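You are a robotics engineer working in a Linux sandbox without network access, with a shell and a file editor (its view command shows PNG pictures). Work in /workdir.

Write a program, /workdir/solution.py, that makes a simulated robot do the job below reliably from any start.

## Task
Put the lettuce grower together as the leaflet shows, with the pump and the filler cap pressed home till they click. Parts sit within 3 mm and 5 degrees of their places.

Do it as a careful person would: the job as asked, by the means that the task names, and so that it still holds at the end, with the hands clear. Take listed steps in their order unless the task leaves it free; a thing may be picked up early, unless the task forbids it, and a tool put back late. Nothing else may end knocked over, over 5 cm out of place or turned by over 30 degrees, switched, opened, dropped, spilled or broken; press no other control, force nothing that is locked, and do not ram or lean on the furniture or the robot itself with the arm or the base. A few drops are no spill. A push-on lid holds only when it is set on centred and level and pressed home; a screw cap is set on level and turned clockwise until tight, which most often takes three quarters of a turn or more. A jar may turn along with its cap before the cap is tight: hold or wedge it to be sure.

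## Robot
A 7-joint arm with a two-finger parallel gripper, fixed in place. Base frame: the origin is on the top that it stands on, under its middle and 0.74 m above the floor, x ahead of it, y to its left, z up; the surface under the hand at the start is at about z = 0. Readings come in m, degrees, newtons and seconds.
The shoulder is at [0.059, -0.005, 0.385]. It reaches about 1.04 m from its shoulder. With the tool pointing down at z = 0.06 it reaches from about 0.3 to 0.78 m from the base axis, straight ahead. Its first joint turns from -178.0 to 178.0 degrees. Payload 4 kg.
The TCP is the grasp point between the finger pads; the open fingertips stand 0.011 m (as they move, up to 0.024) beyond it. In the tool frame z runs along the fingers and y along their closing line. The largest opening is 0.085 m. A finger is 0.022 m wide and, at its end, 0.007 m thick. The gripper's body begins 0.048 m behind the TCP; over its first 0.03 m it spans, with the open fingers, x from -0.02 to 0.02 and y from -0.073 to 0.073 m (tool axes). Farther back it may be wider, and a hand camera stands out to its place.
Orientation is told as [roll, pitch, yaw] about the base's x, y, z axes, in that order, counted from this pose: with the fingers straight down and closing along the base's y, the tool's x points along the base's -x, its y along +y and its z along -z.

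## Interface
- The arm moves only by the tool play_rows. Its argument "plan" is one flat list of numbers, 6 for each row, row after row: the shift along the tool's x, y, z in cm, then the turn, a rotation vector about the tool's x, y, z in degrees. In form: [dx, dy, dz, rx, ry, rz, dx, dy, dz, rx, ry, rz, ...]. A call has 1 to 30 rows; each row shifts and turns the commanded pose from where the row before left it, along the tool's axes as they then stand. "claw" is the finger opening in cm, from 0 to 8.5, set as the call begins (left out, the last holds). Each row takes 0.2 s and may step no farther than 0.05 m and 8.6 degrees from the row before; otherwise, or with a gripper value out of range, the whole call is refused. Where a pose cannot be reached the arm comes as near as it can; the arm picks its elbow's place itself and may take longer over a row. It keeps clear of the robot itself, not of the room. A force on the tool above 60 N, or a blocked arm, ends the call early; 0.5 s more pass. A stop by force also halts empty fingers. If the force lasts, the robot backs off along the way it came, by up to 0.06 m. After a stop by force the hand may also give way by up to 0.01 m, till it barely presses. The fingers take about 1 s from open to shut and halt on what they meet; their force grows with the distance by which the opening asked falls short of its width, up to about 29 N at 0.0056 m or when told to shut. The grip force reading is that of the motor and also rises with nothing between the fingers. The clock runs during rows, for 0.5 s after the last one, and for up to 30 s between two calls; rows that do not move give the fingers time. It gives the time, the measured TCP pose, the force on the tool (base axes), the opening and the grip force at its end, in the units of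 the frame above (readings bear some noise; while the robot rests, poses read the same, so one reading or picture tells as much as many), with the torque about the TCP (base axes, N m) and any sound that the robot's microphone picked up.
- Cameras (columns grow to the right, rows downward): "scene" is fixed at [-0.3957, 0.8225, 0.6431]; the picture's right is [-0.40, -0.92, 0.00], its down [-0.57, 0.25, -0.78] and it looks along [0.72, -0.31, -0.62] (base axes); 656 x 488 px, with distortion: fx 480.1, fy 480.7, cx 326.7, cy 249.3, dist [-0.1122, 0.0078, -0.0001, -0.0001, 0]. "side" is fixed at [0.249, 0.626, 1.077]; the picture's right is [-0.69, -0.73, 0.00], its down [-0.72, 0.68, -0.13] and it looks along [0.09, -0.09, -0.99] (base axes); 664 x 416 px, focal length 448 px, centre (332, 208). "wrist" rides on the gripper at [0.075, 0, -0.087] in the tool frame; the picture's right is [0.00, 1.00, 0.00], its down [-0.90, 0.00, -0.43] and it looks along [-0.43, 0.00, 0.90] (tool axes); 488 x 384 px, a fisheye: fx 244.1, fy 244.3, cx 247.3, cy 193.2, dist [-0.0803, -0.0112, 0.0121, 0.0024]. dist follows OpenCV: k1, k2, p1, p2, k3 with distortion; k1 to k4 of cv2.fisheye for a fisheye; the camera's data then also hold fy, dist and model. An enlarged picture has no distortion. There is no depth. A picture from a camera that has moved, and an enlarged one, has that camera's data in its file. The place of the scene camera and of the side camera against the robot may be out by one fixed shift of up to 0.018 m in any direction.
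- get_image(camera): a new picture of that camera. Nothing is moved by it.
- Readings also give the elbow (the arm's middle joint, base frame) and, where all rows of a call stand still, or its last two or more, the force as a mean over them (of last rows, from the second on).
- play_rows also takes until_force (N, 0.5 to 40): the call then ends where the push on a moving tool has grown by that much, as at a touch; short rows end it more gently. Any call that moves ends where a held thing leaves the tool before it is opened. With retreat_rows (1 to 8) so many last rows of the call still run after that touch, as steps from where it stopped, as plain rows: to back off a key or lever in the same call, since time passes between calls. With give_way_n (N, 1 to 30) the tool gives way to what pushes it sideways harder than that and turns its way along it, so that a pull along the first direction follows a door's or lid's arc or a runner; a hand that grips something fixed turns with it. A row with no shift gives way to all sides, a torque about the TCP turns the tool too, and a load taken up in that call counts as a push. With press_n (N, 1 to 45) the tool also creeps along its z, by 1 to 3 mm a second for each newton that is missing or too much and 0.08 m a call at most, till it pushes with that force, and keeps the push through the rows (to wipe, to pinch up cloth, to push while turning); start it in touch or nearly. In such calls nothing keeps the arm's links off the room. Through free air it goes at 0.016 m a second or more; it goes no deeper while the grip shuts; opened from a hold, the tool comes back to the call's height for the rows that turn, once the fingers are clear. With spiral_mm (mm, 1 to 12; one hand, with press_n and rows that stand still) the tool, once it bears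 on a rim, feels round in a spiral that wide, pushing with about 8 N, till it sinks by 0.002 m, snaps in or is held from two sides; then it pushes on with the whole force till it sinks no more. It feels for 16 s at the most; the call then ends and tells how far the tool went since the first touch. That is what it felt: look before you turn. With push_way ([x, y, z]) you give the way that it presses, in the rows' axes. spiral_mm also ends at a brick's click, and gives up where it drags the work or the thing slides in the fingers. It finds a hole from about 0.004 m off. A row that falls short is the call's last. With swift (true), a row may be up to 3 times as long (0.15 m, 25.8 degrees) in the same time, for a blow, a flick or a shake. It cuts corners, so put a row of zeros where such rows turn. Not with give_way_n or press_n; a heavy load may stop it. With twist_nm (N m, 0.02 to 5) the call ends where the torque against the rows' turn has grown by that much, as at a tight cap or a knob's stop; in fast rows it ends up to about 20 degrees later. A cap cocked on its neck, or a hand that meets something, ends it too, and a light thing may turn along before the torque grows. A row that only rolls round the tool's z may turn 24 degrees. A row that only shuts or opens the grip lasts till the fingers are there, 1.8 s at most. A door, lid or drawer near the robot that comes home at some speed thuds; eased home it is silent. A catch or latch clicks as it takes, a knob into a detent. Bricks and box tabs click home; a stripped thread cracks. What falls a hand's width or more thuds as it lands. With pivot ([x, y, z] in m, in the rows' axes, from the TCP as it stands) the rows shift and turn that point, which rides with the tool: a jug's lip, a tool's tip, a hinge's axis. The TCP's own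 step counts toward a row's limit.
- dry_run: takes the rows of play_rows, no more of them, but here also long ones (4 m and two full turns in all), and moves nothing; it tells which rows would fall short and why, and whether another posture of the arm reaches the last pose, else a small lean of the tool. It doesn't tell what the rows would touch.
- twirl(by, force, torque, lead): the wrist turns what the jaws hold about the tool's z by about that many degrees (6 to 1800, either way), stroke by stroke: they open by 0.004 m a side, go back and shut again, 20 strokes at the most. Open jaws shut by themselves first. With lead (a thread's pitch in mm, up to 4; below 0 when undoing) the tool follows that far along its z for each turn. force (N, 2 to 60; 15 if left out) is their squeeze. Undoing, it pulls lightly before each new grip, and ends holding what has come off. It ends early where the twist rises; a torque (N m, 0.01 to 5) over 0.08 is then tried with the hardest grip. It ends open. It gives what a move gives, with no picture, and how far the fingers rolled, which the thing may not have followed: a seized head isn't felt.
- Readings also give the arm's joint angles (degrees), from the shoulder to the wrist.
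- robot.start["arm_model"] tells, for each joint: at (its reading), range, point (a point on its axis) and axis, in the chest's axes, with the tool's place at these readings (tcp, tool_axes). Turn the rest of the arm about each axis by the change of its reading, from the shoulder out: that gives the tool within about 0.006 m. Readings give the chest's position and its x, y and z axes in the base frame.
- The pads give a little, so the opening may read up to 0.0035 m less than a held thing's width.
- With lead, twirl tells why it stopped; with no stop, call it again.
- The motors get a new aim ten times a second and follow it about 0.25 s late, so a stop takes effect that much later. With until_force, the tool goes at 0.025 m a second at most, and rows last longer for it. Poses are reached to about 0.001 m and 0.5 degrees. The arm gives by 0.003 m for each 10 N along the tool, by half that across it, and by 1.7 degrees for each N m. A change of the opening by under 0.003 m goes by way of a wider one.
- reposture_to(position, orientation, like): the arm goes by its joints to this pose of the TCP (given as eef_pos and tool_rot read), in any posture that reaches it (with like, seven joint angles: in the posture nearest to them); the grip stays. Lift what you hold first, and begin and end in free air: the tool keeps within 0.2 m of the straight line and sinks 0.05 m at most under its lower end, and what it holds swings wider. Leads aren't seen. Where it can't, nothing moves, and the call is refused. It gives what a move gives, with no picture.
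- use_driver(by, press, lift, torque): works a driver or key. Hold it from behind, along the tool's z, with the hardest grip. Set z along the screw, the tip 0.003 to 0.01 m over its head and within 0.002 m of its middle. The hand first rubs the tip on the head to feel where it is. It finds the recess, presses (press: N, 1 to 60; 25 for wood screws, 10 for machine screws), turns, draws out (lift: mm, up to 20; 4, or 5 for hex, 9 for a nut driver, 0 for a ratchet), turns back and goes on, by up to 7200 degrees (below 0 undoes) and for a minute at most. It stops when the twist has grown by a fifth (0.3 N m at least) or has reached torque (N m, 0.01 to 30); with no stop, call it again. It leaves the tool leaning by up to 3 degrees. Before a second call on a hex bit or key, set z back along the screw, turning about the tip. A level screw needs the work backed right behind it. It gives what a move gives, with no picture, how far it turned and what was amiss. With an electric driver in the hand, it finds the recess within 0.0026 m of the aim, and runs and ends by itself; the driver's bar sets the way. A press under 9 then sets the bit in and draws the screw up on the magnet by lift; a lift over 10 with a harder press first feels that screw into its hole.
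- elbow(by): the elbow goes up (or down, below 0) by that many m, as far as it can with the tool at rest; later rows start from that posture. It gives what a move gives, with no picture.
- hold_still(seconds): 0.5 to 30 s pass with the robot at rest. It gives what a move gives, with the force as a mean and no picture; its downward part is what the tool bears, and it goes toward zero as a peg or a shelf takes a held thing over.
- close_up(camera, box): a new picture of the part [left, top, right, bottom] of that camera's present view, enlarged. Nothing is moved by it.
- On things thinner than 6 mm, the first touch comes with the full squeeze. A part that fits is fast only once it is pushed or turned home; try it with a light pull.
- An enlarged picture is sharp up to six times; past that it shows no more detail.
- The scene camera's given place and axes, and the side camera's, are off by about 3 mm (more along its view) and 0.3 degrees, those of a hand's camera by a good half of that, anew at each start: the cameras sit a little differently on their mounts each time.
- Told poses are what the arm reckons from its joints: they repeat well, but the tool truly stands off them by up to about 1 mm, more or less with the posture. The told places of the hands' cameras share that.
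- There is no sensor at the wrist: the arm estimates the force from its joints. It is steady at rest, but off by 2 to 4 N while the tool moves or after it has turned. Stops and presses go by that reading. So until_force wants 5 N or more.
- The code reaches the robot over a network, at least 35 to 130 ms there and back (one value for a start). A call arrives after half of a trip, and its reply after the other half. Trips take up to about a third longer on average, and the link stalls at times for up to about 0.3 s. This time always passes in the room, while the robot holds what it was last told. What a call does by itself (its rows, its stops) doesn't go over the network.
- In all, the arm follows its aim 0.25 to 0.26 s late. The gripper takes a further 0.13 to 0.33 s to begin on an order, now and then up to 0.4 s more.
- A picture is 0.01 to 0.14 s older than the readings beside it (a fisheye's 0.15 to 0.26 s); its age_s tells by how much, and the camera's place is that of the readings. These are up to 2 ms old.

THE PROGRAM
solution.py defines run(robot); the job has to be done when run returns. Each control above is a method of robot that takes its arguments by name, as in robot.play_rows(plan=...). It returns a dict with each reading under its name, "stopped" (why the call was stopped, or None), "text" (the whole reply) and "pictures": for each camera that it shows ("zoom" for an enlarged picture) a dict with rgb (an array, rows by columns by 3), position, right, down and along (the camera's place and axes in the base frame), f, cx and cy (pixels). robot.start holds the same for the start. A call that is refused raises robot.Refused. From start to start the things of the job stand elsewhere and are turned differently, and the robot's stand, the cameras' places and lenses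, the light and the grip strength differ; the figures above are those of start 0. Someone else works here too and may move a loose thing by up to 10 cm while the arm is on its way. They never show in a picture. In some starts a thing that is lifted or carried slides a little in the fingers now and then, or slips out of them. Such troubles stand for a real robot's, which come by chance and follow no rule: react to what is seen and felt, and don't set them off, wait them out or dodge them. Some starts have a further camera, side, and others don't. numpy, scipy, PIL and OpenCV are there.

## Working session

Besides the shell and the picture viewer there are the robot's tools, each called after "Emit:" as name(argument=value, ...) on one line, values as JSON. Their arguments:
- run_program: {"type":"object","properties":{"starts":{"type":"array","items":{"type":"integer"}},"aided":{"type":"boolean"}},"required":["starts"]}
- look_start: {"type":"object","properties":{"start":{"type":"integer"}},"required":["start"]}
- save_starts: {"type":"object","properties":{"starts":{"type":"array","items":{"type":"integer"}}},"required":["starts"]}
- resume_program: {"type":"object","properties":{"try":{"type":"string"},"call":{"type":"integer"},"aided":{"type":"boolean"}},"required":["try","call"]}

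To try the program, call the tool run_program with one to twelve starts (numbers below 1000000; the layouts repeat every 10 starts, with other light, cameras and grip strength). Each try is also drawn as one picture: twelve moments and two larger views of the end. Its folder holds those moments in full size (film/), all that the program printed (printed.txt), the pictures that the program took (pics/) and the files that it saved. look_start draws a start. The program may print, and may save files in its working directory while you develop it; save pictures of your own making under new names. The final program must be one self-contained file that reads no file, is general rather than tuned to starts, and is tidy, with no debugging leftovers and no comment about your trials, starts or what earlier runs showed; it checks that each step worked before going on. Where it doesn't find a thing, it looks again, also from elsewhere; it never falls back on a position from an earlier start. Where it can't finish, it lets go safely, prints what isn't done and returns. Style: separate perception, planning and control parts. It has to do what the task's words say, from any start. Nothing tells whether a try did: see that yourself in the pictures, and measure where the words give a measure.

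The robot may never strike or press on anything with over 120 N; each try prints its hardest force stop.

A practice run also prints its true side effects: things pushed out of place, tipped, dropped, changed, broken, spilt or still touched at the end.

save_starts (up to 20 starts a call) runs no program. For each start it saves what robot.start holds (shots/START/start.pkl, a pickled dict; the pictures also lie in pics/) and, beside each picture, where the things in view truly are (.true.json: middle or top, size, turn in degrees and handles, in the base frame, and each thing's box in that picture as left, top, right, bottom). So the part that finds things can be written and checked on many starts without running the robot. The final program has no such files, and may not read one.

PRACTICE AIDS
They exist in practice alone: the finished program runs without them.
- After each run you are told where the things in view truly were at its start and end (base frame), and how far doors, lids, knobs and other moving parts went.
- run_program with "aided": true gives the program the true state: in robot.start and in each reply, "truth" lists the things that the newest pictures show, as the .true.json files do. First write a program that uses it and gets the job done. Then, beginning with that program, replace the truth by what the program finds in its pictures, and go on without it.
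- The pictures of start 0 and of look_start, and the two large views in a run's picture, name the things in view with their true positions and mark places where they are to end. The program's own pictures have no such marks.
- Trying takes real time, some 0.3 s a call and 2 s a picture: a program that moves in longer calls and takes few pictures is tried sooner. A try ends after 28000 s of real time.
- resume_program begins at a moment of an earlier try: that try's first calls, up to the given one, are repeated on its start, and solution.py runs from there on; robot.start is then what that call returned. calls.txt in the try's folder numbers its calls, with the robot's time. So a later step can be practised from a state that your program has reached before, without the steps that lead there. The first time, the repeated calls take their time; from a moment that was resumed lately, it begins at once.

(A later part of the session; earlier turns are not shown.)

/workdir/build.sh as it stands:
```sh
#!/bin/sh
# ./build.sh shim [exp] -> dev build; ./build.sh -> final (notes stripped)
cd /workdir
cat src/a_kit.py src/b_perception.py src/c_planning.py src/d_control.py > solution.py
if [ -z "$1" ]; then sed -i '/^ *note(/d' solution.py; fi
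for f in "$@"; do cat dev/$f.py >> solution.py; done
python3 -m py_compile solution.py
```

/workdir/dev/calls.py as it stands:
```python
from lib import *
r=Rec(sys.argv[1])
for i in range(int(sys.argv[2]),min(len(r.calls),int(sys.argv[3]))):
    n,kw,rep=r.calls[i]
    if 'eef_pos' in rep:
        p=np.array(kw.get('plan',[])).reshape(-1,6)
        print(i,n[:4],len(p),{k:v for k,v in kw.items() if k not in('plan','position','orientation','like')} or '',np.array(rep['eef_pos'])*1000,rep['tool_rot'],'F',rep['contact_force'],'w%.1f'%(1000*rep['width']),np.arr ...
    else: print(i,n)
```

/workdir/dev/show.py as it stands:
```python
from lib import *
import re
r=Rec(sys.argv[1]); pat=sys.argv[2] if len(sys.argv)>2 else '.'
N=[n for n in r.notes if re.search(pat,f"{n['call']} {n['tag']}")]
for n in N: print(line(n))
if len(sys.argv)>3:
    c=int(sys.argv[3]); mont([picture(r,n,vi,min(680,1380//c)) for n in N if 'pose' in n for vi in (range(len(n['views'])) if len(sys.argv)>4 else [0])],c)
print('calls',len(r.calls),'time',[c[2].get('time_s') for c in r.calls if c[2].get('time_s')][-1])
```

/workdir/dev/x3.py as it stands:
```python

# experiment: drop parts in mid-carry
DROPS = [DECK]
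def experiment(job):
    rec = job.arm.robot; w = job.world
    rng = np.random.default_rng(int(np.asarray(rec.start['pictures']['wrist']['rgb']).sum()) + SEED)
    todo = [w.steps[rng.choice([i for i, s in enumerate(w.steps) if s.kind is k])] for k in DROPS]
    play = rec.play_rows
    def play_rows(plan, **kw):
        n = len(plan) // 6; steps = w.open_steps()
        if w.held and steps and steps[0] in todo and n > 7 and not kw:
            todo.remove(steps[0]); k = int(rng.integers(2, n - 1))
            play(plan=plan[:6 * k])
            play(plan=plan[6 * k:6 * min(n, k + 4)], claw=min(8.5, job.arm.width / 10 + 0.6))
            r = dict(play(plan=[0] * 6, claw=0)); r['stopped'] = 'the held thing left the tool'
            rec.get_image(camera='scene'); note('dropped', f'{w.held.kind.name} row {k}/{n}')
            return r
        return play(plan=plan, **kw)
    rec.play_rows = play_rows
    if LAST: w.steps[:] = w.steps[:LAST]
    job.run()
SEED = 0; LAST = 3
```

Emit:
resume_program(try="061_start37135", call=59)

```text
start 37135: the program ran to its end; ended at 231 s after 60 calls; force stops 0; side effects: none; picture: runs/063_start37135/film.png
truly, at the start (base frame, m): grow deck middle [0.138, 0.298, 0.027], turned -90.0 degrees; net basket middle [0.572, 0.203, 0.04], turned -180.0 degrees; seed pod middle [0.567, 0.293, 0.043], turned -180.0 degrees; clear dome middle [0.452, 0.403, 0.031], turned -180.0 degrees; net basket middle [0.652, 0.203, 0.04], turned -180.0 degrees; seed pod middle [0.647, 0.293, 0.043], turned -180.0 degrees; clear dome middle [0.537, 0.403, 0.031], turned -180.0 degrees; net basket middle [0.732, 0.203, 0.04], turned -180.0 degrees; seed pod middle [0.727, 0.293, 0.043], turned -180.0 degrees; clear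 dome middle [0.622, 0.403, 0.031], turned -180.0 degrees; lamp post middle [0.737, 0.403, 0.122], turned -180.0 degrees; lamp hood middle [-0.012, 0.303, 0.024], turned -90.0 degrees; water pump middle [0.267, 0.398, 0.036], turned -180.0 degrees; filler cap middle [0.347, 0.398, 0.02], turned -180.0 degrees; grower leaflet middle [0.463, -0.058, 0.133], turned 177.0 degrees; grower tank middle [0.372, 0.245, 0.051], turned -180.0 degrees
truly, at the end (base frame, m): grow deck middle [0.372, 0.258, 0.097], turned -180.0 degrees; net basket middle [0.572, 0.203, 0.04], turned -180.0 degrees; seed pod middle [0.567, 0.293, 0.043], turned -180.0 degrees; clear dome middle [0.452, 0.403, 0.031], turned -180.0 degrees; net basket middle [0.652, 0.203, 0.04], turned -180.0 degrees; seed pod middle [0.647, 0.293, 0.043], turned -180.0 degrees; clear dome middle [0.537, 0.403, 0.031], turned -180.0 degrees; net basket middle [0.732, 0.203, 0.04], turned -180.0 degrees; seed pod middle [0.727, 0.293, 0.043], turned -180.0 degrees; clear dome middle [0.622, 0.403, 0.031], turned -180.0 degrees; lamp post middle [0.737, 0.403, 0.122], turned -180.0 degrees; lamp hood middle [-0.012, 0.303, 0.024], turned -90.0 degrees; water pump middle [0.274, 0.258, 0.044], turned -180.0 degrees; filler cap middle [0.267, 0.258, 0.102], turned -180.0 degrees; grower tank middle [0.372, 0.245, 0.051], turned -180.0 degrees; grower board middle [0.362, 0.303, 0.019], turned -180.0 degrees
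resumed 061_start37135 59
The grower is put together.
```

```bash
cd /workdir/dev; python3 show.py 063_start37135 'deck|event|insert' 4 | cut -c1-150
```

```text
   9 guess deck        s0.63 f0.47 v0.98 at [142.8 415.4  12. ] y-115.3
  13 found deck        s0.97 f0.92 v1.00 at [143.9 414.7  20.5] y-113.8
  19 refind deck       s0.96 f0.75 v0.76 at [143.9 414.6  20.5] y-114.0
  25 between deck      s0.81 f0.70 v0.54 at [144.4 414.2  20.5] y-113.9
  30 rough deck        s0.87 f0.61 v0.49 at [371.7 255.8 117.6] y179.5 d [ 0.4 -0.6 -7. ]
  30 firm deck         s0.16 f0.10 v0.47 at [371.  257.3 124.4] y179.3 d [-0.3  0.8 -0.2]
  30 held deck         s0.87 f0.61 v0.50 at [371.7 255.8 117.5] y179.5 d [ 0.4 -0.7 -7.1]
  34 insert: proud -1.3 F [-2.3, -1.2, 4.6] click False
  37 verify deck       s0.78 f0.37 v0.73 at [371.7 257.2  81.9] y-179.9 d [ 0.3 -0.4 -0.1]
  51 base deck         s0.99 f0.97 v0.41 at [372.2 256.7  82. ] y179.9
  55 event: play_rows heard=snap stopped=stopped in row 15: the force on the tool changed by as much as was asked; the commanded pose now lies on the 
  55 insert: proud 0.9 F [1.1, -1.3, 2.3] click True
calls 59 time 230.6
```

```bash
cd /workdir; rm -rf src_v5; cp -r src src_v5; ./build.sh; cp solution.py final_v5.py; sed -i 's/^SEED = 0; LAST = 3/SEED = 5; LAST = 2/' dev/x3.py; ./build.sh shim x3
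```

```text
(no output)
```

Emit:
run_program(starts=[20,21,22,23,24,25,29,26], aided=true)

```text
start 20: the program ran to its end; ended at 201 s after 101 calls; force stops 0; side effects: none; picture: runs/064_start20/film.png
truly, at the start (base frame, m): grow deck middle [0.088, 0.448, 0.027], turned -90.0 degrees; net basket middle [0.522, 0.353, 0.04], turned -180.0 degrees; seed pod middle [0.517, 0.443, 0.043], turned -180.0 degrees; clear dome middle [0.402, 0.553, 0.031], turned -180.0 degrees; net basket middle [0.602, 0.353, 0.04], turned -180.0 degrees; seed pod middle [0.597, 0.443, 0.043], turned -180.0 degrees; clear dome middle [0.487, 0.553, 0.031], turned -180.0 degrees; net basket middle [0.682, 0.353, 0.04], turned -180.0 degrees; seed pod middle [0.677, 0.443, 0.043], turned -180.0 degrees; clear dome middle [0.572, 0.553, 0.031], turned -180.0 degrees; lamp post middle [0.687, 0.553, 0.122], turned -180.0 degrees; lamp hood middle [-0.061, 0.453, 0.024], turned -90.0 degrees; water pump middle [0.217, 0.548, 0.036], turned -180.0 degrees; filler cap middle [0.297, 0.548, 0.02], turned -180.0 degrees; grower tank middle [0.322, 0.395, 0.051], turned -180.0 degrees; grower leaflet middle [0.372, 0.114, 0.133], turned -169.0 degrees
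truly, at the end (base frame, m): grow deck middle [0.322, 0.408, 0.097], turned 180.0 degrees; net basket middle [0.522, 0.353, 0.04], turned 180.0 degrees; seed pod middle [0.517, 0.443, 0.043], turned 180.0 degrees; clear dome middle [0.402, 0.553, 0.031], turned 180.0 degrees; net basket middle [0.602, 0.353, 0.04], turned 180.0 degrees; seed pod middle [0.597, 0.443, 0.043], turned 180.0 degrees; clear dome middle [0.487, 0.553, 0.031], turned 180.0 degrees; net basket middle [0.682, 0.353, 0.04], turned 180.0 degrees; seed pod middle [0.677, 0.443, 0.043], turned 180.0 degrees; clear dome middle [0.572, 0.553, 0.031], turned 180.0 degrees; lamp post middle [0.687, 0.553, 0.122], turned 180.0 degrees; lamp hood middle [-0.062, 0.453, 0.024], turned -90.0 degrees; water pump middle [0.224, 0.408, 0.044], turned -180.0 degrees; filler cap middle [0.297, 0.548, 0.02], turned 180.0 degrees; grower tank middle [0.322, 0.395, 0.051], turned -180.0 degrees; grower board middle [0.312, 0.453, 0.019], turned 180.0 degrees
59 Setback with the deck: the deck has left the fingers
The grower is put together.

start 21: the program ran to its end; ended at 207 s after 104 calls; force stops 0; side effects: none; picture: runs/064_start21/film.png
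truly, at the start (base frame, m): grow deck middle [0.138, 0.298, 0.027], turned -90.0 degrees; net basket middle [0.572, 0.203, 0.04], turned -180.0 degrees; seed pod middle [0.567, 0.293, 0.043], turned -180.0 degrees; clear dome middle [0.452, 0.403, 0.031], turned -180.0 degrees; net basket middle [0.652, 0.203, 0.04], turned -180.0 degrees; seed pod middle [0.647, 0.293, 0.043], turned -180.0 degrees; clear dome middle [0.537, 0.403, 0.031], turned -180.0 degrees; net basket middle [0.732, 0.203, 0.04], turned -180.0 degrees; seed pod middle [0.727, 0.293, 0.043], turned -180.0 degrees; clear dome middle [0.622, 0.403, 0.031], turned -180.0 degrees; lamp post middle [0.737, 0.403, 0.122], turned -180.0 degrees; lamp hood middle [-0.012, 0.303, 0.024], turned -90.0 degrees; water pump middle [0.267, 0.398, 0.036], turned -180.0 degrees; filler cap middle [0.347, 0.398, 0.02], turned -180.0 degrees; grower tank middle [0.372, 0.245, 0.051], turned -180.0 degrees; grower board middle [0.362, 0.303, 0.019], turned -180.0 degrees
truly, at the end (base frame, m): grow deck middle [0.372, 0.258, 0.097], turned -180.0 degrees; net basket middle [0.572, 0.203, 0.04], turned -180.0 degrees; seed pod middle [0.567, 0.293, 0.043], turned -180.0 degrees; clear dome middle [0.452, 0.403, 0.031], turned -180.0 degrees; net basket middle [0.652, 0.203, 0.04], turned -180.0 degrees; seed pod middle [0.647, 0.293, 0.043], turned -180.0 degrees; clear dome middle [0.537, 0.403, 0.031], turned -180.0 degrees; net basket middle [0.732, 0.203, 0.04], turned -180.0 degrees; seed pod middle [0.727, 0.293, 0.043], turned -180.0 degrees; clear dome middle [0.622, 0.403, 0.031], turned -180.0 degrees; lamp post middle [0.737, 0.403, 0.122], turned -180.0 degrees; lamp hood middle [-0.012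, 0.303, 0.024], turned -90.0 degrees; water pump middle [0.274, 0.258, 0.044], turned 180.0 degrees; filler cap middle [0.347, 0.398, 0.02], turned -180.0 degrees; grower tank middle [0.372, 0.245, 0.051], turned -180.0 degrees; grower board middle [0.362, 0.303, 0.019], turned -180.0 degrees
62 Setback with the deck: the deck has left the fingers
The grower is put together.

start 22: the program ran to its end; ended at 321 s after 167 calls; force stops 0; side effects: none; picture: runs/064_start22/film.png
truly, at the start (base frame, m): grow deck middle [0.088, 0.448, 0.027], turned -90.0 degrees; net basket middle [0.522, 0.353, 0.04], turned -180.0 degrees; seed pod middle [0.517, 0.443, 0.043], turned -180.0 degrees; clear dome middle [0.402, 0.553, 0.031], turned -180.0 degrees; net basket middle [0.602, 0.353, 0.04], turned -180.0 degrees; seed pod middle [0.597, 0.443, 0.043], turned -180.0 degrees; clear dome middle [0.487, 0.553, 0.031], turned -180.0 degrees; net basket middle [0.682, 0.353, 0.04], turned -180.0 degrees; seed pod middle [0.677, 0.443, 0.043], turned -180.0 degrees; clear dome middle [0.572, 0.553, 0.031], turned -180.0 degrees; lamp post middle [0.687, 0.553, 0.122], turned -180.0 degrees; lamp hood middle [-0.061, 0.453, 0.024], turned -90.0 degrees; water pump middle [0.217, 0.548, 0.036], turned -180.0 degrees; filler cap middle [0.297, 0.548, 0.02], turned -180.0 degrees
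truly, at the end (base frame, m): grow deck middle [0.322, 0.407, 0.097], turned -180.0 degrees; net basket middle [0.522, 0.353, 0.04], turned 180.0 degrees; seed pod middle [0.517, 0.443, 0.043], turned 180.0 degrees; clear dome middle [0.404, 0.545, 0.031], turned 180.0 degrees; net basket middle [0.602, 0.353, 0.04], turned 180.0 degrees; seed pod middle [0.597, 0.443, 0.043], turned 180.0 degrees; clear dome middle [0.487, 0.553, 0.031], turned -180.0 degrees; net basket middle [0.682, 0.353, 0.04], turned 180.0 degrees; seed pod middle [0.677, 0.443, 0.043], turned 180.0 degrees; clear dome middle [0.572, 0.553, 0.031], turned -180.0 degrees; lamp post middle [0.687, 0.553, 0.122], turned 180.0 degrees; lamp hood middle [-0.061, 0.453, 0.024], turned -90.0 degrees; water pump middle [0.224, 0.407, 0.044], turned -180.0 degrees; filler cap middle [0.295, 0.554, 0.02], turned 178.0 degrees; grower tank middle [0.322, 0.395, 0.051], turned -180.0 degrees; grower board middle [0.312, 0.453, 0.019], turned 180.0 degrees
46 Setback with the pump: the pump does not sit in its place
68 Setback with the pump: the fingers have not closed on the pump
126 Setback with the deck: the deck has left the fingers
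The grower is put together.

start 23: the program ran to its end; ended at 213 s after 102 calls; force stops 0; side effects: none; picture: runs/064_start23/film.png
truly, at the start (base frame, m): grow deck middle [0.138, 0.298, 0.027], turned -90.0 degrees; net basket middle [0.572, 0.203, 0.04], turned -180.0 degrees; seed pod middle [0.567, 0.293, 0.043], turned -180.0 degrees; clear dome middle [0.452, 0.403, 0.031], turned -180.0 degrees; net basket middle [0.652, 0.203, 0.04], turned -180.0 degrees; seed pod middle [0.647, 0.293, 0.043], turned -180.0 degrees; clear dome middle [0.537, 0.403, 0.031], turned -180.0 degrees; net basket middle [0.732, 0.203, 0.04], turned -180.0 degrees; seed pod middle [0.727, 0.293, 0.043], turned -180.0 degrees; clear dome middle [0.622, 0.403, 0.031], turned -180.0 degrees; lamp post middle [0.737, 0.403, 0.122], turned -180.0 degrees; lamp hood middle [-0.012, 0.303, 0.024], turned -90.0 degrees; water pump middle [0.267, 0.398, 0.036], turned -180.0 degrees; filler cap middle [0.347, 0.398, 0.02], turned -180.0 degrees; grower tank middle [0.372, 0.245, 0.051], turned -180.0 degrees; grower board middle [0.362, 0.303, 0.019], turned -180.0 degrees
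truly, at the end (base frame, m): grow deck middle [0.372, 0.258, 0.097], turned -180.0 degrees; net basket middle [0.572, 0.203, 0.04], turned -180.0 degrees; seed pod middle [0.567, 0.293, 0.043], turned -180.0 degrees; clear dome middle [0.452, 0.403, 0.031], turned -180.0 degrees; net basket middle [0.652, 0.203, 0.04], turned -180.0 degrees; seed pod middle [0.647, 0.293, 0.043], turned -180.0 degrees; clear dome middle [0.537, 0.403, 0.031], turned -180.0 degrees; net basket middle [0.732, 0.203, 0.04], turned -180.0 degrees; seed pod middle [0.727, 0.293, 0.043], turned -180.0 degrees; clear dome middle [0.622, 0.403, 0.031], turned -180.0 degrees; lamp post middle [0.737, 0.403, 0.122], turned -180.0 degrees; lamp hood middle [-0.012, 0.303, 0.024], turned -90.0 degrees; water pump middle [0.274, 0.258, 0.044], turned -180.0 degrees; filler cap middle [0.347, 0.398, 0.02], turned -180.0 degrees; grower tank middle [0.372, 0.245, 0.051], turned -180.0 degrees; grower board middle [0.362, 0.303, 0.019], turned -180.0 degrees
60 Setback with the deck: the deck has left the fingers
The grower is put together.

start 24: the program ran to its end; ended at 208 s after 100 calls; force stops 0; side effects: none; picture: runs/064_start24/film.png
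truly, at the start (base frame, m): grow deck middle [0.138, 0.298, 0.027], turned -90.0 degrees; net basket middle [0.572, 0.203, 0.04], turned -180.0 degrees; seed pod middle [0.567, 0.293, 0.043], turned -180.0 degrees; clear dome middle [0.452, 0.403, 0.031], turned -180.0 degrees; net basket middle [0.652, 0.203, 0.04], turned -180.0 degrees; seed pod middle [0.647, 0.293, 0.043], turned -180.0 degrees; clear dome middle [0.537, 0.403, 0.031], turned -180.0 degrees; net basket middle [0.732, 0.203, 0.04], turned -180.0 degrees; seed pod middle [0.727, 0.293, 0.043], turned -180.0 degrees; clear dome middle [0.622, 0.403, 0.031], turned -180.0 degrees; lamp post middle [0.737, 0.403, 0.122], turned -180.0 degrees; lamp hood middle [-0.011, 0.303, 0.024], turned -90.0 degrees; water pump middle [0.267, 0.398, 0.036], turned -180.0 degrees; filler cap middle [0.347, 0.398, 0.02], turned -180.0 degrees; grower leaflet middle [0.444, -0.053, 0.133], turned -174.0 degrees; grower tank middle [0.372, 0.245, 0.051], turned -180.0 degrees
truly, at the end (base frame, m): grow deck middle [0.372, 0.258, 0.097], turned -180.0 degrees; net basket middle [0.572, 0.203, 0.04], turned 180.0 degrees; seed pod middle [0.567, 0.293, 0.043], turned 180.0 degrees; clear dome middle [0.452, 0.403, 0.031], turned 180.0 degrees; net basket middle [0.652, 0.203, 0.04], turned 180.0 degrees; seed pod middle [0.647, 0.293, 0.043], turned 180.0 degrees; clear dome middle [0.537, 0.403, 0.031], turned 180.0 degrees; net basket middle [0.732, 0.203, 0.04], turned 180.0 degrees; seed pod middle [0.727, 0.293, 0.043], turned 180.0 degrees; clear dome middle [0.622, 0.403, 0.031], turned 180.0 degrees; lamp post middle [0.737, 0.403, 0.122], turned 180.0 degrees; lamp hood middle [-0.011, 0.303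, 0.024], turned -90.0 degrees; water pump middle [0.274, 0.258, 0.044], turned 180.0 degrees; filler cap middle [0.347, 0.398, 0.02], turned 180.0 degrees; grower tank middle [0.372, 0.245, 0.051], turned -180.0 degrees; grower board middle [0.362, 0.303, 0.019], turned 180.0 degrees
58 Setback with the deck: the deck has left the fingers
The grower is put together.

start 25: the program ran to its end; ended at 213 s after 104 calls; force stops 0; side effects: none; picture: runs/064_start25/film.png
truly, at the start (base frame, m): grow deck middle [0.138, 0.298, 0.027], turned -90.0 degrees; net basket middle [0.572, 0.203, 0.04], turned -180.0 degrees; seed pod middle [0.567, 0.293, 0.043], turned -180.0 degrees; clear dome middle [0.452, 0.403, 0.031], turned -180.0 degrees; net basket middle [0.652, 0.203, 0.04], turned -180.0 degrees; seed pod middle [0.647, 0.293, 0.043], turned -180.0 degrees; clear dome middle [0.537, 0.403, 0.031], turned -180.0 degrees; net basket middle [0.732, 0.203, 0.04], turned -180.0 degrees; seed pod middle [0.727, 0.293, 0.043], turned -180.0 degrees; clear dome middle [0.622, 0.403, 0.031], turned -180.0 degrees; lamp post middle [0.737, 0.403, 0.122], turned -180.0 degrees; lamp hood middle [-0.012, 0.303, 0.024], turned -90.0 degrees; water pump middle [0.267, 0.398, 0.036], turned -180.0 degrees; filler cap middle [0.347, 0.398, 0.02], turned -180.0 degrees; grower leaflet middle [0.463, -0.058, 0.133], turned 177.0 degrees; grower tank middle [0.372, 0.245, 0.051], turned -180.0 degrees
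truly, at the end (base frame, m): grow deck middle [0.371, 0.258, 0.097], turned -180.0 degrees; net basket middle [0.572, 0.203, 0.04], turned -180.0 degrees; seed pod middle [0.567, 0.293, 0.043], turned -180.0 degrees; clear dome middle [0.454, 0.42, 0.031], turned -174.0 degrees; net basket middle [0.652, 0.203, 0.04], turned -180.0 degrees; seed pod middle [0.647, 0.293, 0.043], turned -180.0 degrees; clear dome middle [0.553, 0.405, 0.031], turned 179.0 degrees; net basket middle [0.732, 0.203, 0.04], turned -180.0 degrees; seed pod middle [0.727, 0.293, 0.043], turned -180.0 degrees; clear dome middle [0.622, 0.403, 0.031], turned -180.0 degrees; lamp post middle [0.737, 0.403, 0.122], turned -180.0 degrees; lamp hood middle [-0.012, 0.303, 0.024], turned -90.0 degrees; water pump middle [0.274, 0.258, 0.044], turned -180.0 degrees; filler cap middle [0.347, 0.398, 0.02], turned -180.0 degrees; grower tank middle [0.372, 0.245, 0.051], turned -180.0 degrees; grower board middle [0.362, 0.303, 0.019], turned -180.0 degrees
63 Setback with the deck: the deck has left the fingers
The grower is put together.

start 29: the program ran to its end; ended at 240 s after 110 calls; force stops 0; side effects: none; picture: runs/064_start29/film.png
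truly, at the start (base frame, m): grow deck middle [0.088, 0.448, 0.027], turned -90.0 degrees; net basket middle [0.522, 0.353, 0.04], turned -180.0 degrees; seed pod middle [0.517, 0.443, 0.043], turned -180.0 degrees; clear dome middle [0.402, 0.553, 0.031], turned -180.0 degrees; net basket middle [0.602, 0.353, 0.04], turned -180.0 degrees; seed pod middle [0.597, 0.443, 0.043], turned -180.0 degrees; clear dome middle [0.487, 0.553, 0.031], turned -180.0 degrees; net basket middle [0.682, 0.353, 0.04], turned -180.0 degrees; seed pod middle [0.677, 0.443, 0.043], turned -180.0 degrees; clear dome middle [0.572, 0.553, 0.031], turned -180.0 degrees; lamp post middle [0.687, 0.553, 0.122], turned -180.0 degrees; lamp hood middle [-0.061, 0.453, 0.024], turned -90.0 degrees; water pump middle [0.217, 0.548, 0.036], turned -180.0 degrees; filler cap middle [0.297, 0.548, 0.02], turned -180.0 degrees; grower tank middle [0.322, 0.395, 0.051], turned -180.0 degrees; grower board middle [0.312, 0.453, 0.019], turned -180.0 degrees
truly, at the end (base frame, m): grow deck middle [0.322, 0.408, 0.097], turned -180.0 degrees; net basket middle [0.522, 0.353, 0.04], turned 180.0 degrees; seed pod middle [0.517, 0.443, 0.043], turned 180.0 degrees; clear dome middle [0.402, 0.553, 0.031], turned 180.0 degrees; net basket middle [0.602, 0.353, 0.04], turned 180.0 degrees; seed pod middle [0.597, 0.443, 0.043], turned 180.0 degrees; clear dome middle [0.487, 0.553, 0.031], turned 180.0 degrees; net basket middle [0.682, 0.353, 0.04], turned 180.0 degrees; seed pod middle [0.677, 0.443, 0.043], turned 180.0 degrees; clear dome middle [0.572, 0.553, 0.031], turned 180.0 degrees; lamp post middle [0.687, 0.553, 0.122], turned 180.0 degrees; lamp hood middle [-0.062, 0.453, 0.024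], turned -90.0 degrees; water pump middle [0.224, 0.408, 0.044], turned 130.0 degrees; filler cap middle [0.297, 0.548, 0.02], turned 180.0 degrees; grower tank middle [0.322, 0.395, 0.051], turned 180.0 degrees; grower board middle [0.312, 0.453, 0.019], turned 180.0 degrees
68 Setback with the deck: the deck has left the fingers
The grower is put together.

start 26: the program ran to its end; ended at 209 s after 105 calls; force stops 0; side effects: none; picture: runs/064_start26/film.png
truly, at the start (base frame, m): grow deck middle [0.138, 0.298, 0.027], turned -90.0 degrees; net basket middle [0.572, 0.203, 0.04], turned -180.0 degrees; seed pod middle [0.567, 0.293, 0.043], turned -180.0 degrees; clear dome middle [0.452, 0.403, 0.031], turned -180.0 degrees; net basket middle [0.652, 0.203, 0.04], turned -180.0 degrees; seed pod middle [0.647, 0.293, 0.043], turned -180.0 degrees; clear dome middle [0.537, 0.403, 0.031], turned -180.0 degrees; net basket middle [0.732, 0.203, 0.04], turned -180.0 degrees; seed pod middle [0.727, 0.293, 0.043], turned -180.0 degrees; clear dome middle [0.622, 0.403, 0.031], turned -180.0 degrees; lamp post middle [0.737, 0.403, 0.122], turned -180.0 degrees; lamp hood middle [-0.012, 0.303, 0.024], turned -90.0 degrees; water pump middle [0.267, 0.398, 0.036], turned -180.0 degrees; filler cap middle [0.347, 0.398, 0.02], turned -180.0 degrees; grower tank middle [0.372, 0.245, 0.051], turned -180.0 degrees; grower board middle [0.362, 0.303, 0.019], turned -180.0 degrees
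truly, at the end (base frame, m): grow deck middle [0.371, 0.258, 0.097], turned -180.0 degrees; net basket middle [0.572, 0.203, 0.04], turned -180.0 degrees; seed pod middle [0.567, 0.293, 0.043], turned -180.0 degrees; clear dome middle [0.452, 0.403, 0.031], turned -180.0 degrees; net basket middle [0.652, 0.203, 0.04], turned -180.0 degrees; seed pod middle [0.647, 0.293, 0.043], turned -180.0 degrees; clear dome middle [0.537, 0.403, 0.031], turned -180.0 degrees; net basket middle [0.732, 0.203, 0.04], turned -180.0 degrees; seed pod middle [0.727, 0.293, 0.043], turned -180.0 degrees; clear dome middle [0.622, 0.403, 0.031], turned -180.0 degrees; lamp post middle [0.737, 0.403, 0.122], turned -180.0 degrees; lamp hood middle [-0.012, 0.303, 0.024], turned -90.0 degrees; water pump middle [0.274, 0.258, 0.044], turned -180.0 degrees; filler cap middle [0.347, 0.398, 0.02], turned -180.0 degrees; grower tank middle [0.372, 0.245, 0.051], turned -180.0 degrees; grower board middle [0.362, 0.303, 0.019], turned -180.0 degrees
62 Setback with the deck: the deck has left the fingers
The grower is put together.
```

```bash
cd /workdir/dev; cp ../final_v5.py ../solution.py; python3 show.py 064_start22 '^(2[0-9]|3[0-9]|4[0-9]|5[0-9]|6[0-9]|7[0-9]|8[0-9]|9[0-9]|10[0-9]) .*(pump|insert|event|mishap|descent|press|spiral|tank)' 4 | cut -c1-170; python3 calls.py 064_start22 22 70 | cut -c1-150
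```

```text
  22 survey pump       s0.89 f0.91 v1.00 err [-0.3 -0.2  0. ] y0.0 tilt 0.0/0
  24 refind pump       s0.99 f0.98 v1.00 err [ 0.2 -0.9  0. ] y0.0 tilt 0.0/0
  30 between pump      s0.78 f0.76 v1.00 err [-0.1 -0.5  0. ] y0.0 tilt 0.0/0
  35 rough pump        s0.61 f0.44 v0.77 err [-0.3 -0.1 -0.3] y0.0 tilt 2.3/0 d [-1.6 -0.4 -0. ]
  36 firm pump         s0.61 f0.60 v0.82 err [ 0.3 -0.1 -0.3] y0.0 tilt 0.3/0 d [ 0.  -0.4  0. ]
  36 held pump         s0.61 f0.33 v0.82 err [-0.3 -0.1  0.2] y0.0 tilt 1.7/0 d [-1.4 -0.3  0.6]
  36 base tank         s0.81 f0.63 v0.42 err [ 0.4 -0.2  0. ] y0.1 tilt 0.0/0
  39 event: play_rows heard=snap stopped=stopped in row 15: the force on the tool changed by as much as was asked; the commanded pose now lies on the row's line, w=0.04 a
  39 insert: proud 0.2 F [-1.2, 0.5, 2.1] click True
  42 verify pump       s0.66 f0.22 v1.00 err [ 1.3 -0.5 -3.6] y0.0 tilt 0.4/0 d [ 0.9  0.4 -3.6]
  46 base tank         s0.75 f0.70 v0.80 err [ 0.2 -0.7  0. ] y0.2 tilt 0.0/0
  46 verify pump       s0.53 f0.16 v1.00 err [ 0.2 -0.9 -2.7] y0.0 tilt 1.1/0 d [ 0.   0.5 -2.7]
  46 free pump         s0.69 f0.37 v1.00 err [ 0.2 -0.6 -2.1] y0.0 tilt 13.4/0 d [-5.4  1.7 -1.4]
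  46 mishap: the pump does not sit in its place
  52 refind pump       s0.56 f0.44 v1.00 err [ 0.2 -0.3 -2.1] y0.0 tilt 13.4/0
  55 between pump      s0.33 f0.25 v1.00 err [ 0.  -0.8 -2.1] y0.0 tilt 13.4/0
  55 descent: None
  60 refind pump       s0.53 f0.43 v1.00 err [ 0.5 -0.6 -2.1] y0.0 tilt 13.4/0
  68 mishap: the fingers have not closed on the pump
  74 guess pump        s0.64 f0.58 v1.00 err [-0.4 -1.  -4. ] y0.0 tilt 0.0/0
  78 found pump        s0.52 f0.47 v1.00 err [ 0.9 -1.1 -4. ] y0.0 tilt 0.0/0
  78 guess pump        s0.30 f0.23 v0.71 err [ 70.5 138.4  -8. ] y0.0 tilt 180.0/0
  82 found pump        s0.28 f0.13 v0.76 err [ 72.1 144.3 -12.3] y0.0 tilt 90.0/0
  84 refind pump       s0.71 f0.58 v0.92 err [ 1.7 -0.6 -4. ] y0.0 tilt 0.0/0
  89 descent: None
  92 refind pump       s0.68 f0.55 v0.92 err [ 1.7 -0.8 -4. ] y0.0 tilt 0.0/0
  97 event: play_rows heard=pop stopped=None w=0.04 at=[0.2231, 0.4077, 0.1473]
 100 rough pump        s0.57 f0.31 v0.80 err [ 1.5 -0.3 -1.8] y0.0 tilt 0.8/0 d [-0.4 -0.5  2.1]
 101 firm pump         s0.42 f0.41 v0.83 err [ 2.1 -0.4 -3.9] y0.0 tilt 0.1/0 d [ 0.  -0.6 -0. ]
 101 held pump         s0.67 f0.49 v0.83 err [ 0.7 -0.3 -0.2] y0.0 tilt 0.4/0 d [-1.3 -0.5  3.7]
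 101 base tank         s0.80 f0.55 v0.42 err [ 0.3 -0.8  0. ] y0.1 tilt 0.0/0
 105 event: play_rows heard=snap stopped=stopped in row 15: the force on the tool changed by as much as was asked; the commanded pose now lies on the row's line, w=0.04 a
 105 insert: proud -0.3 F [0.3, 0.3, 2.7] click True
 108 verify pump       s0.64 f0.20 v1.00 err [ 1.   0.  -2.6] y0.0 tilt 0.5/0 d [ 0.5 -0.  -2.6]
calls 166 time 320.5
22 play 10 {'claw': 6.4} [216.3 547.9 114.4] [0.1, -0.1, -0.2] F [0.4, -0.5, -0.4] w64.3   
23 get_image
24 play 3  [217.8 547.1 113.5] [0.0, 0.2, 0.1] F [0.3, 0.2, -0.6] w64.3   
25 play 3  [217.  547.1 114.9] [0.0, 0.2, 0.1] F [0.7, 0.3, -1.0] w64.3   
26 play 3  [217.6 548.2 113.5] [-0.2, -0.2, 0.1] F [-0.5, -0.7, -0.2] w64.3   
27 play 13 {'until_force': 9} [217.8 547.2  53.4] [-0.2, -0.2, 0.1] F [1.0, 1.2, 1.0] w64.3   
28 play 1  [217.8 547.4  53.7] [-0.2, -0.2, 0.1] F [0.7, 1.3, 0.8] w64.3   
29 get_image
30 play 1 {'claw': 0.0} [217.8 547.5  53.8] [-0.2, -0.2, 0.1] F [0.6, 1.3, 1.3] w40.0   
31 play 14  [225.1 407.  141.5] [-0.2, -0.2, 0.1] F [1.9, 0.2, 1.0] w40.0   
32 play 12 {'until_force': 12} [225.1 407.1  87.4] [-0.2, -0.2, 0.1] F [-1.7, 1.2, -2.1] w40.0   
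33 play 1  [225.2 407.3  87.5] [-0.2, -0.2, 0.1] F [-1.4, 0.8, -2.4] w40.0   
34 get_image
35 close_up
36 play 3  [225.5 407.2  82.9] [0.3, -0.1, 0.0] F [-1.4, 1.0, -1.5] w40.0   
37 play 3  [225.3 407.1  82.8] [-0.1, 0.1, 0.1] F [-0.9, 0.4, -2.6] w40.0   
38 play 15 {'until_force': 13} [225.1 407.9  62. ] [-0.2, 0.0, 0.1] F [-1.2, 0.5, 2.1] w40.0  snap stopped in row 15: the force on the tool chan
39 play 1 {'claw': 4.8} [225.1 407.8  62. ] [-0.2, 0.0, 0.1] F [-1.3, 0.7, 1.7] w47.5   
40 play 4  [224.9 407.3 122. ] [-0.2, 0.0, 0.1] F [-0.7, 0.6, -0.4] w47.5   
41 get_image
42 play 6  [227.7 408.  190. ] [0.2, -0.2, 8.2] F [-1.3, -0.1, 0.9] w47.5   
43 get_image
44 play 17  [222.3 403.7 189.6] [0.1, 0.0, -111.9] F [1.2, -2.8, -0.7] w47.5   
45 get_image
46 get_image
47 get_image
48 play 8 {'claw': 5.0} [228.2 407.1 128. ] [-12.9, 3.6, -90.0] F [0.6, -2.0, 1.1] w49.6   
49 play 3 {'until_force': 12} [228.4 406.6 119.1] [-12.9, 3.6, -90.0] F [0.2, 0.2, 0.2] w49.6   
50 play 1  [228.5 406.8 119.4] [-12.9, 3.7, -90.0] F [-0.4, 0.2, -0.3] w49.6   
51 get_image
52 play 14 {'until_force': 9} [228.  406.2  59.4] [-12.9, 3.2, -90.0] F [0.3, 0.6, 0.2] w49.6   
53 play 1  [228.1 406.4  59.7] [-12.8, 3.2, -90.0] F [0.6, 0.0, -0.1] w49.6   
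54 get_image
55 play 4  [227.3 406.7 119.7] [-12.8, 3.2, -90.0] F [1.3, -0.4, -2.0] w49.6   
56 play 7 {'claw': 5.0} [227.7 406.4 128. ] [-12.9, 3.2, -90.0] F [0.0, -0.1, 0.1] w49.6   
57 play 3 {'until_force': 12} [228.  406.6 120. ] [-12.9, 3.2, -90.0] F [0.6, 0.4, 0.5] w49.6   
58 play 1  [228.  406.6 120. ] [-12.8, 3.2, -90.0] F [0.8, 0.4, 0.3] w49.6   
59 get_image
60 play 3  [228.4 406.6 118.9] [-13.0, 3.7, -90.0] F [0.8, 0.0, -0.2] w49.6   
61 play 3  [228.5 405.8 120.1] [-12.8, 3.2, -90.0] F [0.0, 0.3, -1.2] w49.6   
62 play 3  [228.1 406.5 119.1] [-13.0, 3.7, -90.0] F [0.4, -0.2, -0.5] w49.6   
63 play 13 {'until_force': 9} [228.  406.4  58.1] [-13.0, 3.7, -90.0] F [0.4, 0.1, 0.1] w49.6   
64 play 1  [228.1 406.6  58.4] [-13.0, 3.7, -90.0] F [0.3, -0.4, 0.1] w49.6   
65 play 1 {'claw': 0.0} [227.7 406.3  58.7] [-13.2, 3.7, -90.0] F [-0.2, -0.8, -0.1] w42.8   
66 play 1 {'claw': 5.0} [227.8 406.4  58.6] [-13.2, 3.7, -90.0] F [0.5, -0.5, -0.5] w49.9   
67 play 4  [227.6 406.9 117.7] [-13.4, 3.8, -90.0] F [-1.4, -0.8, -1.2] w49.9   
68 get_image
69 get_image
```

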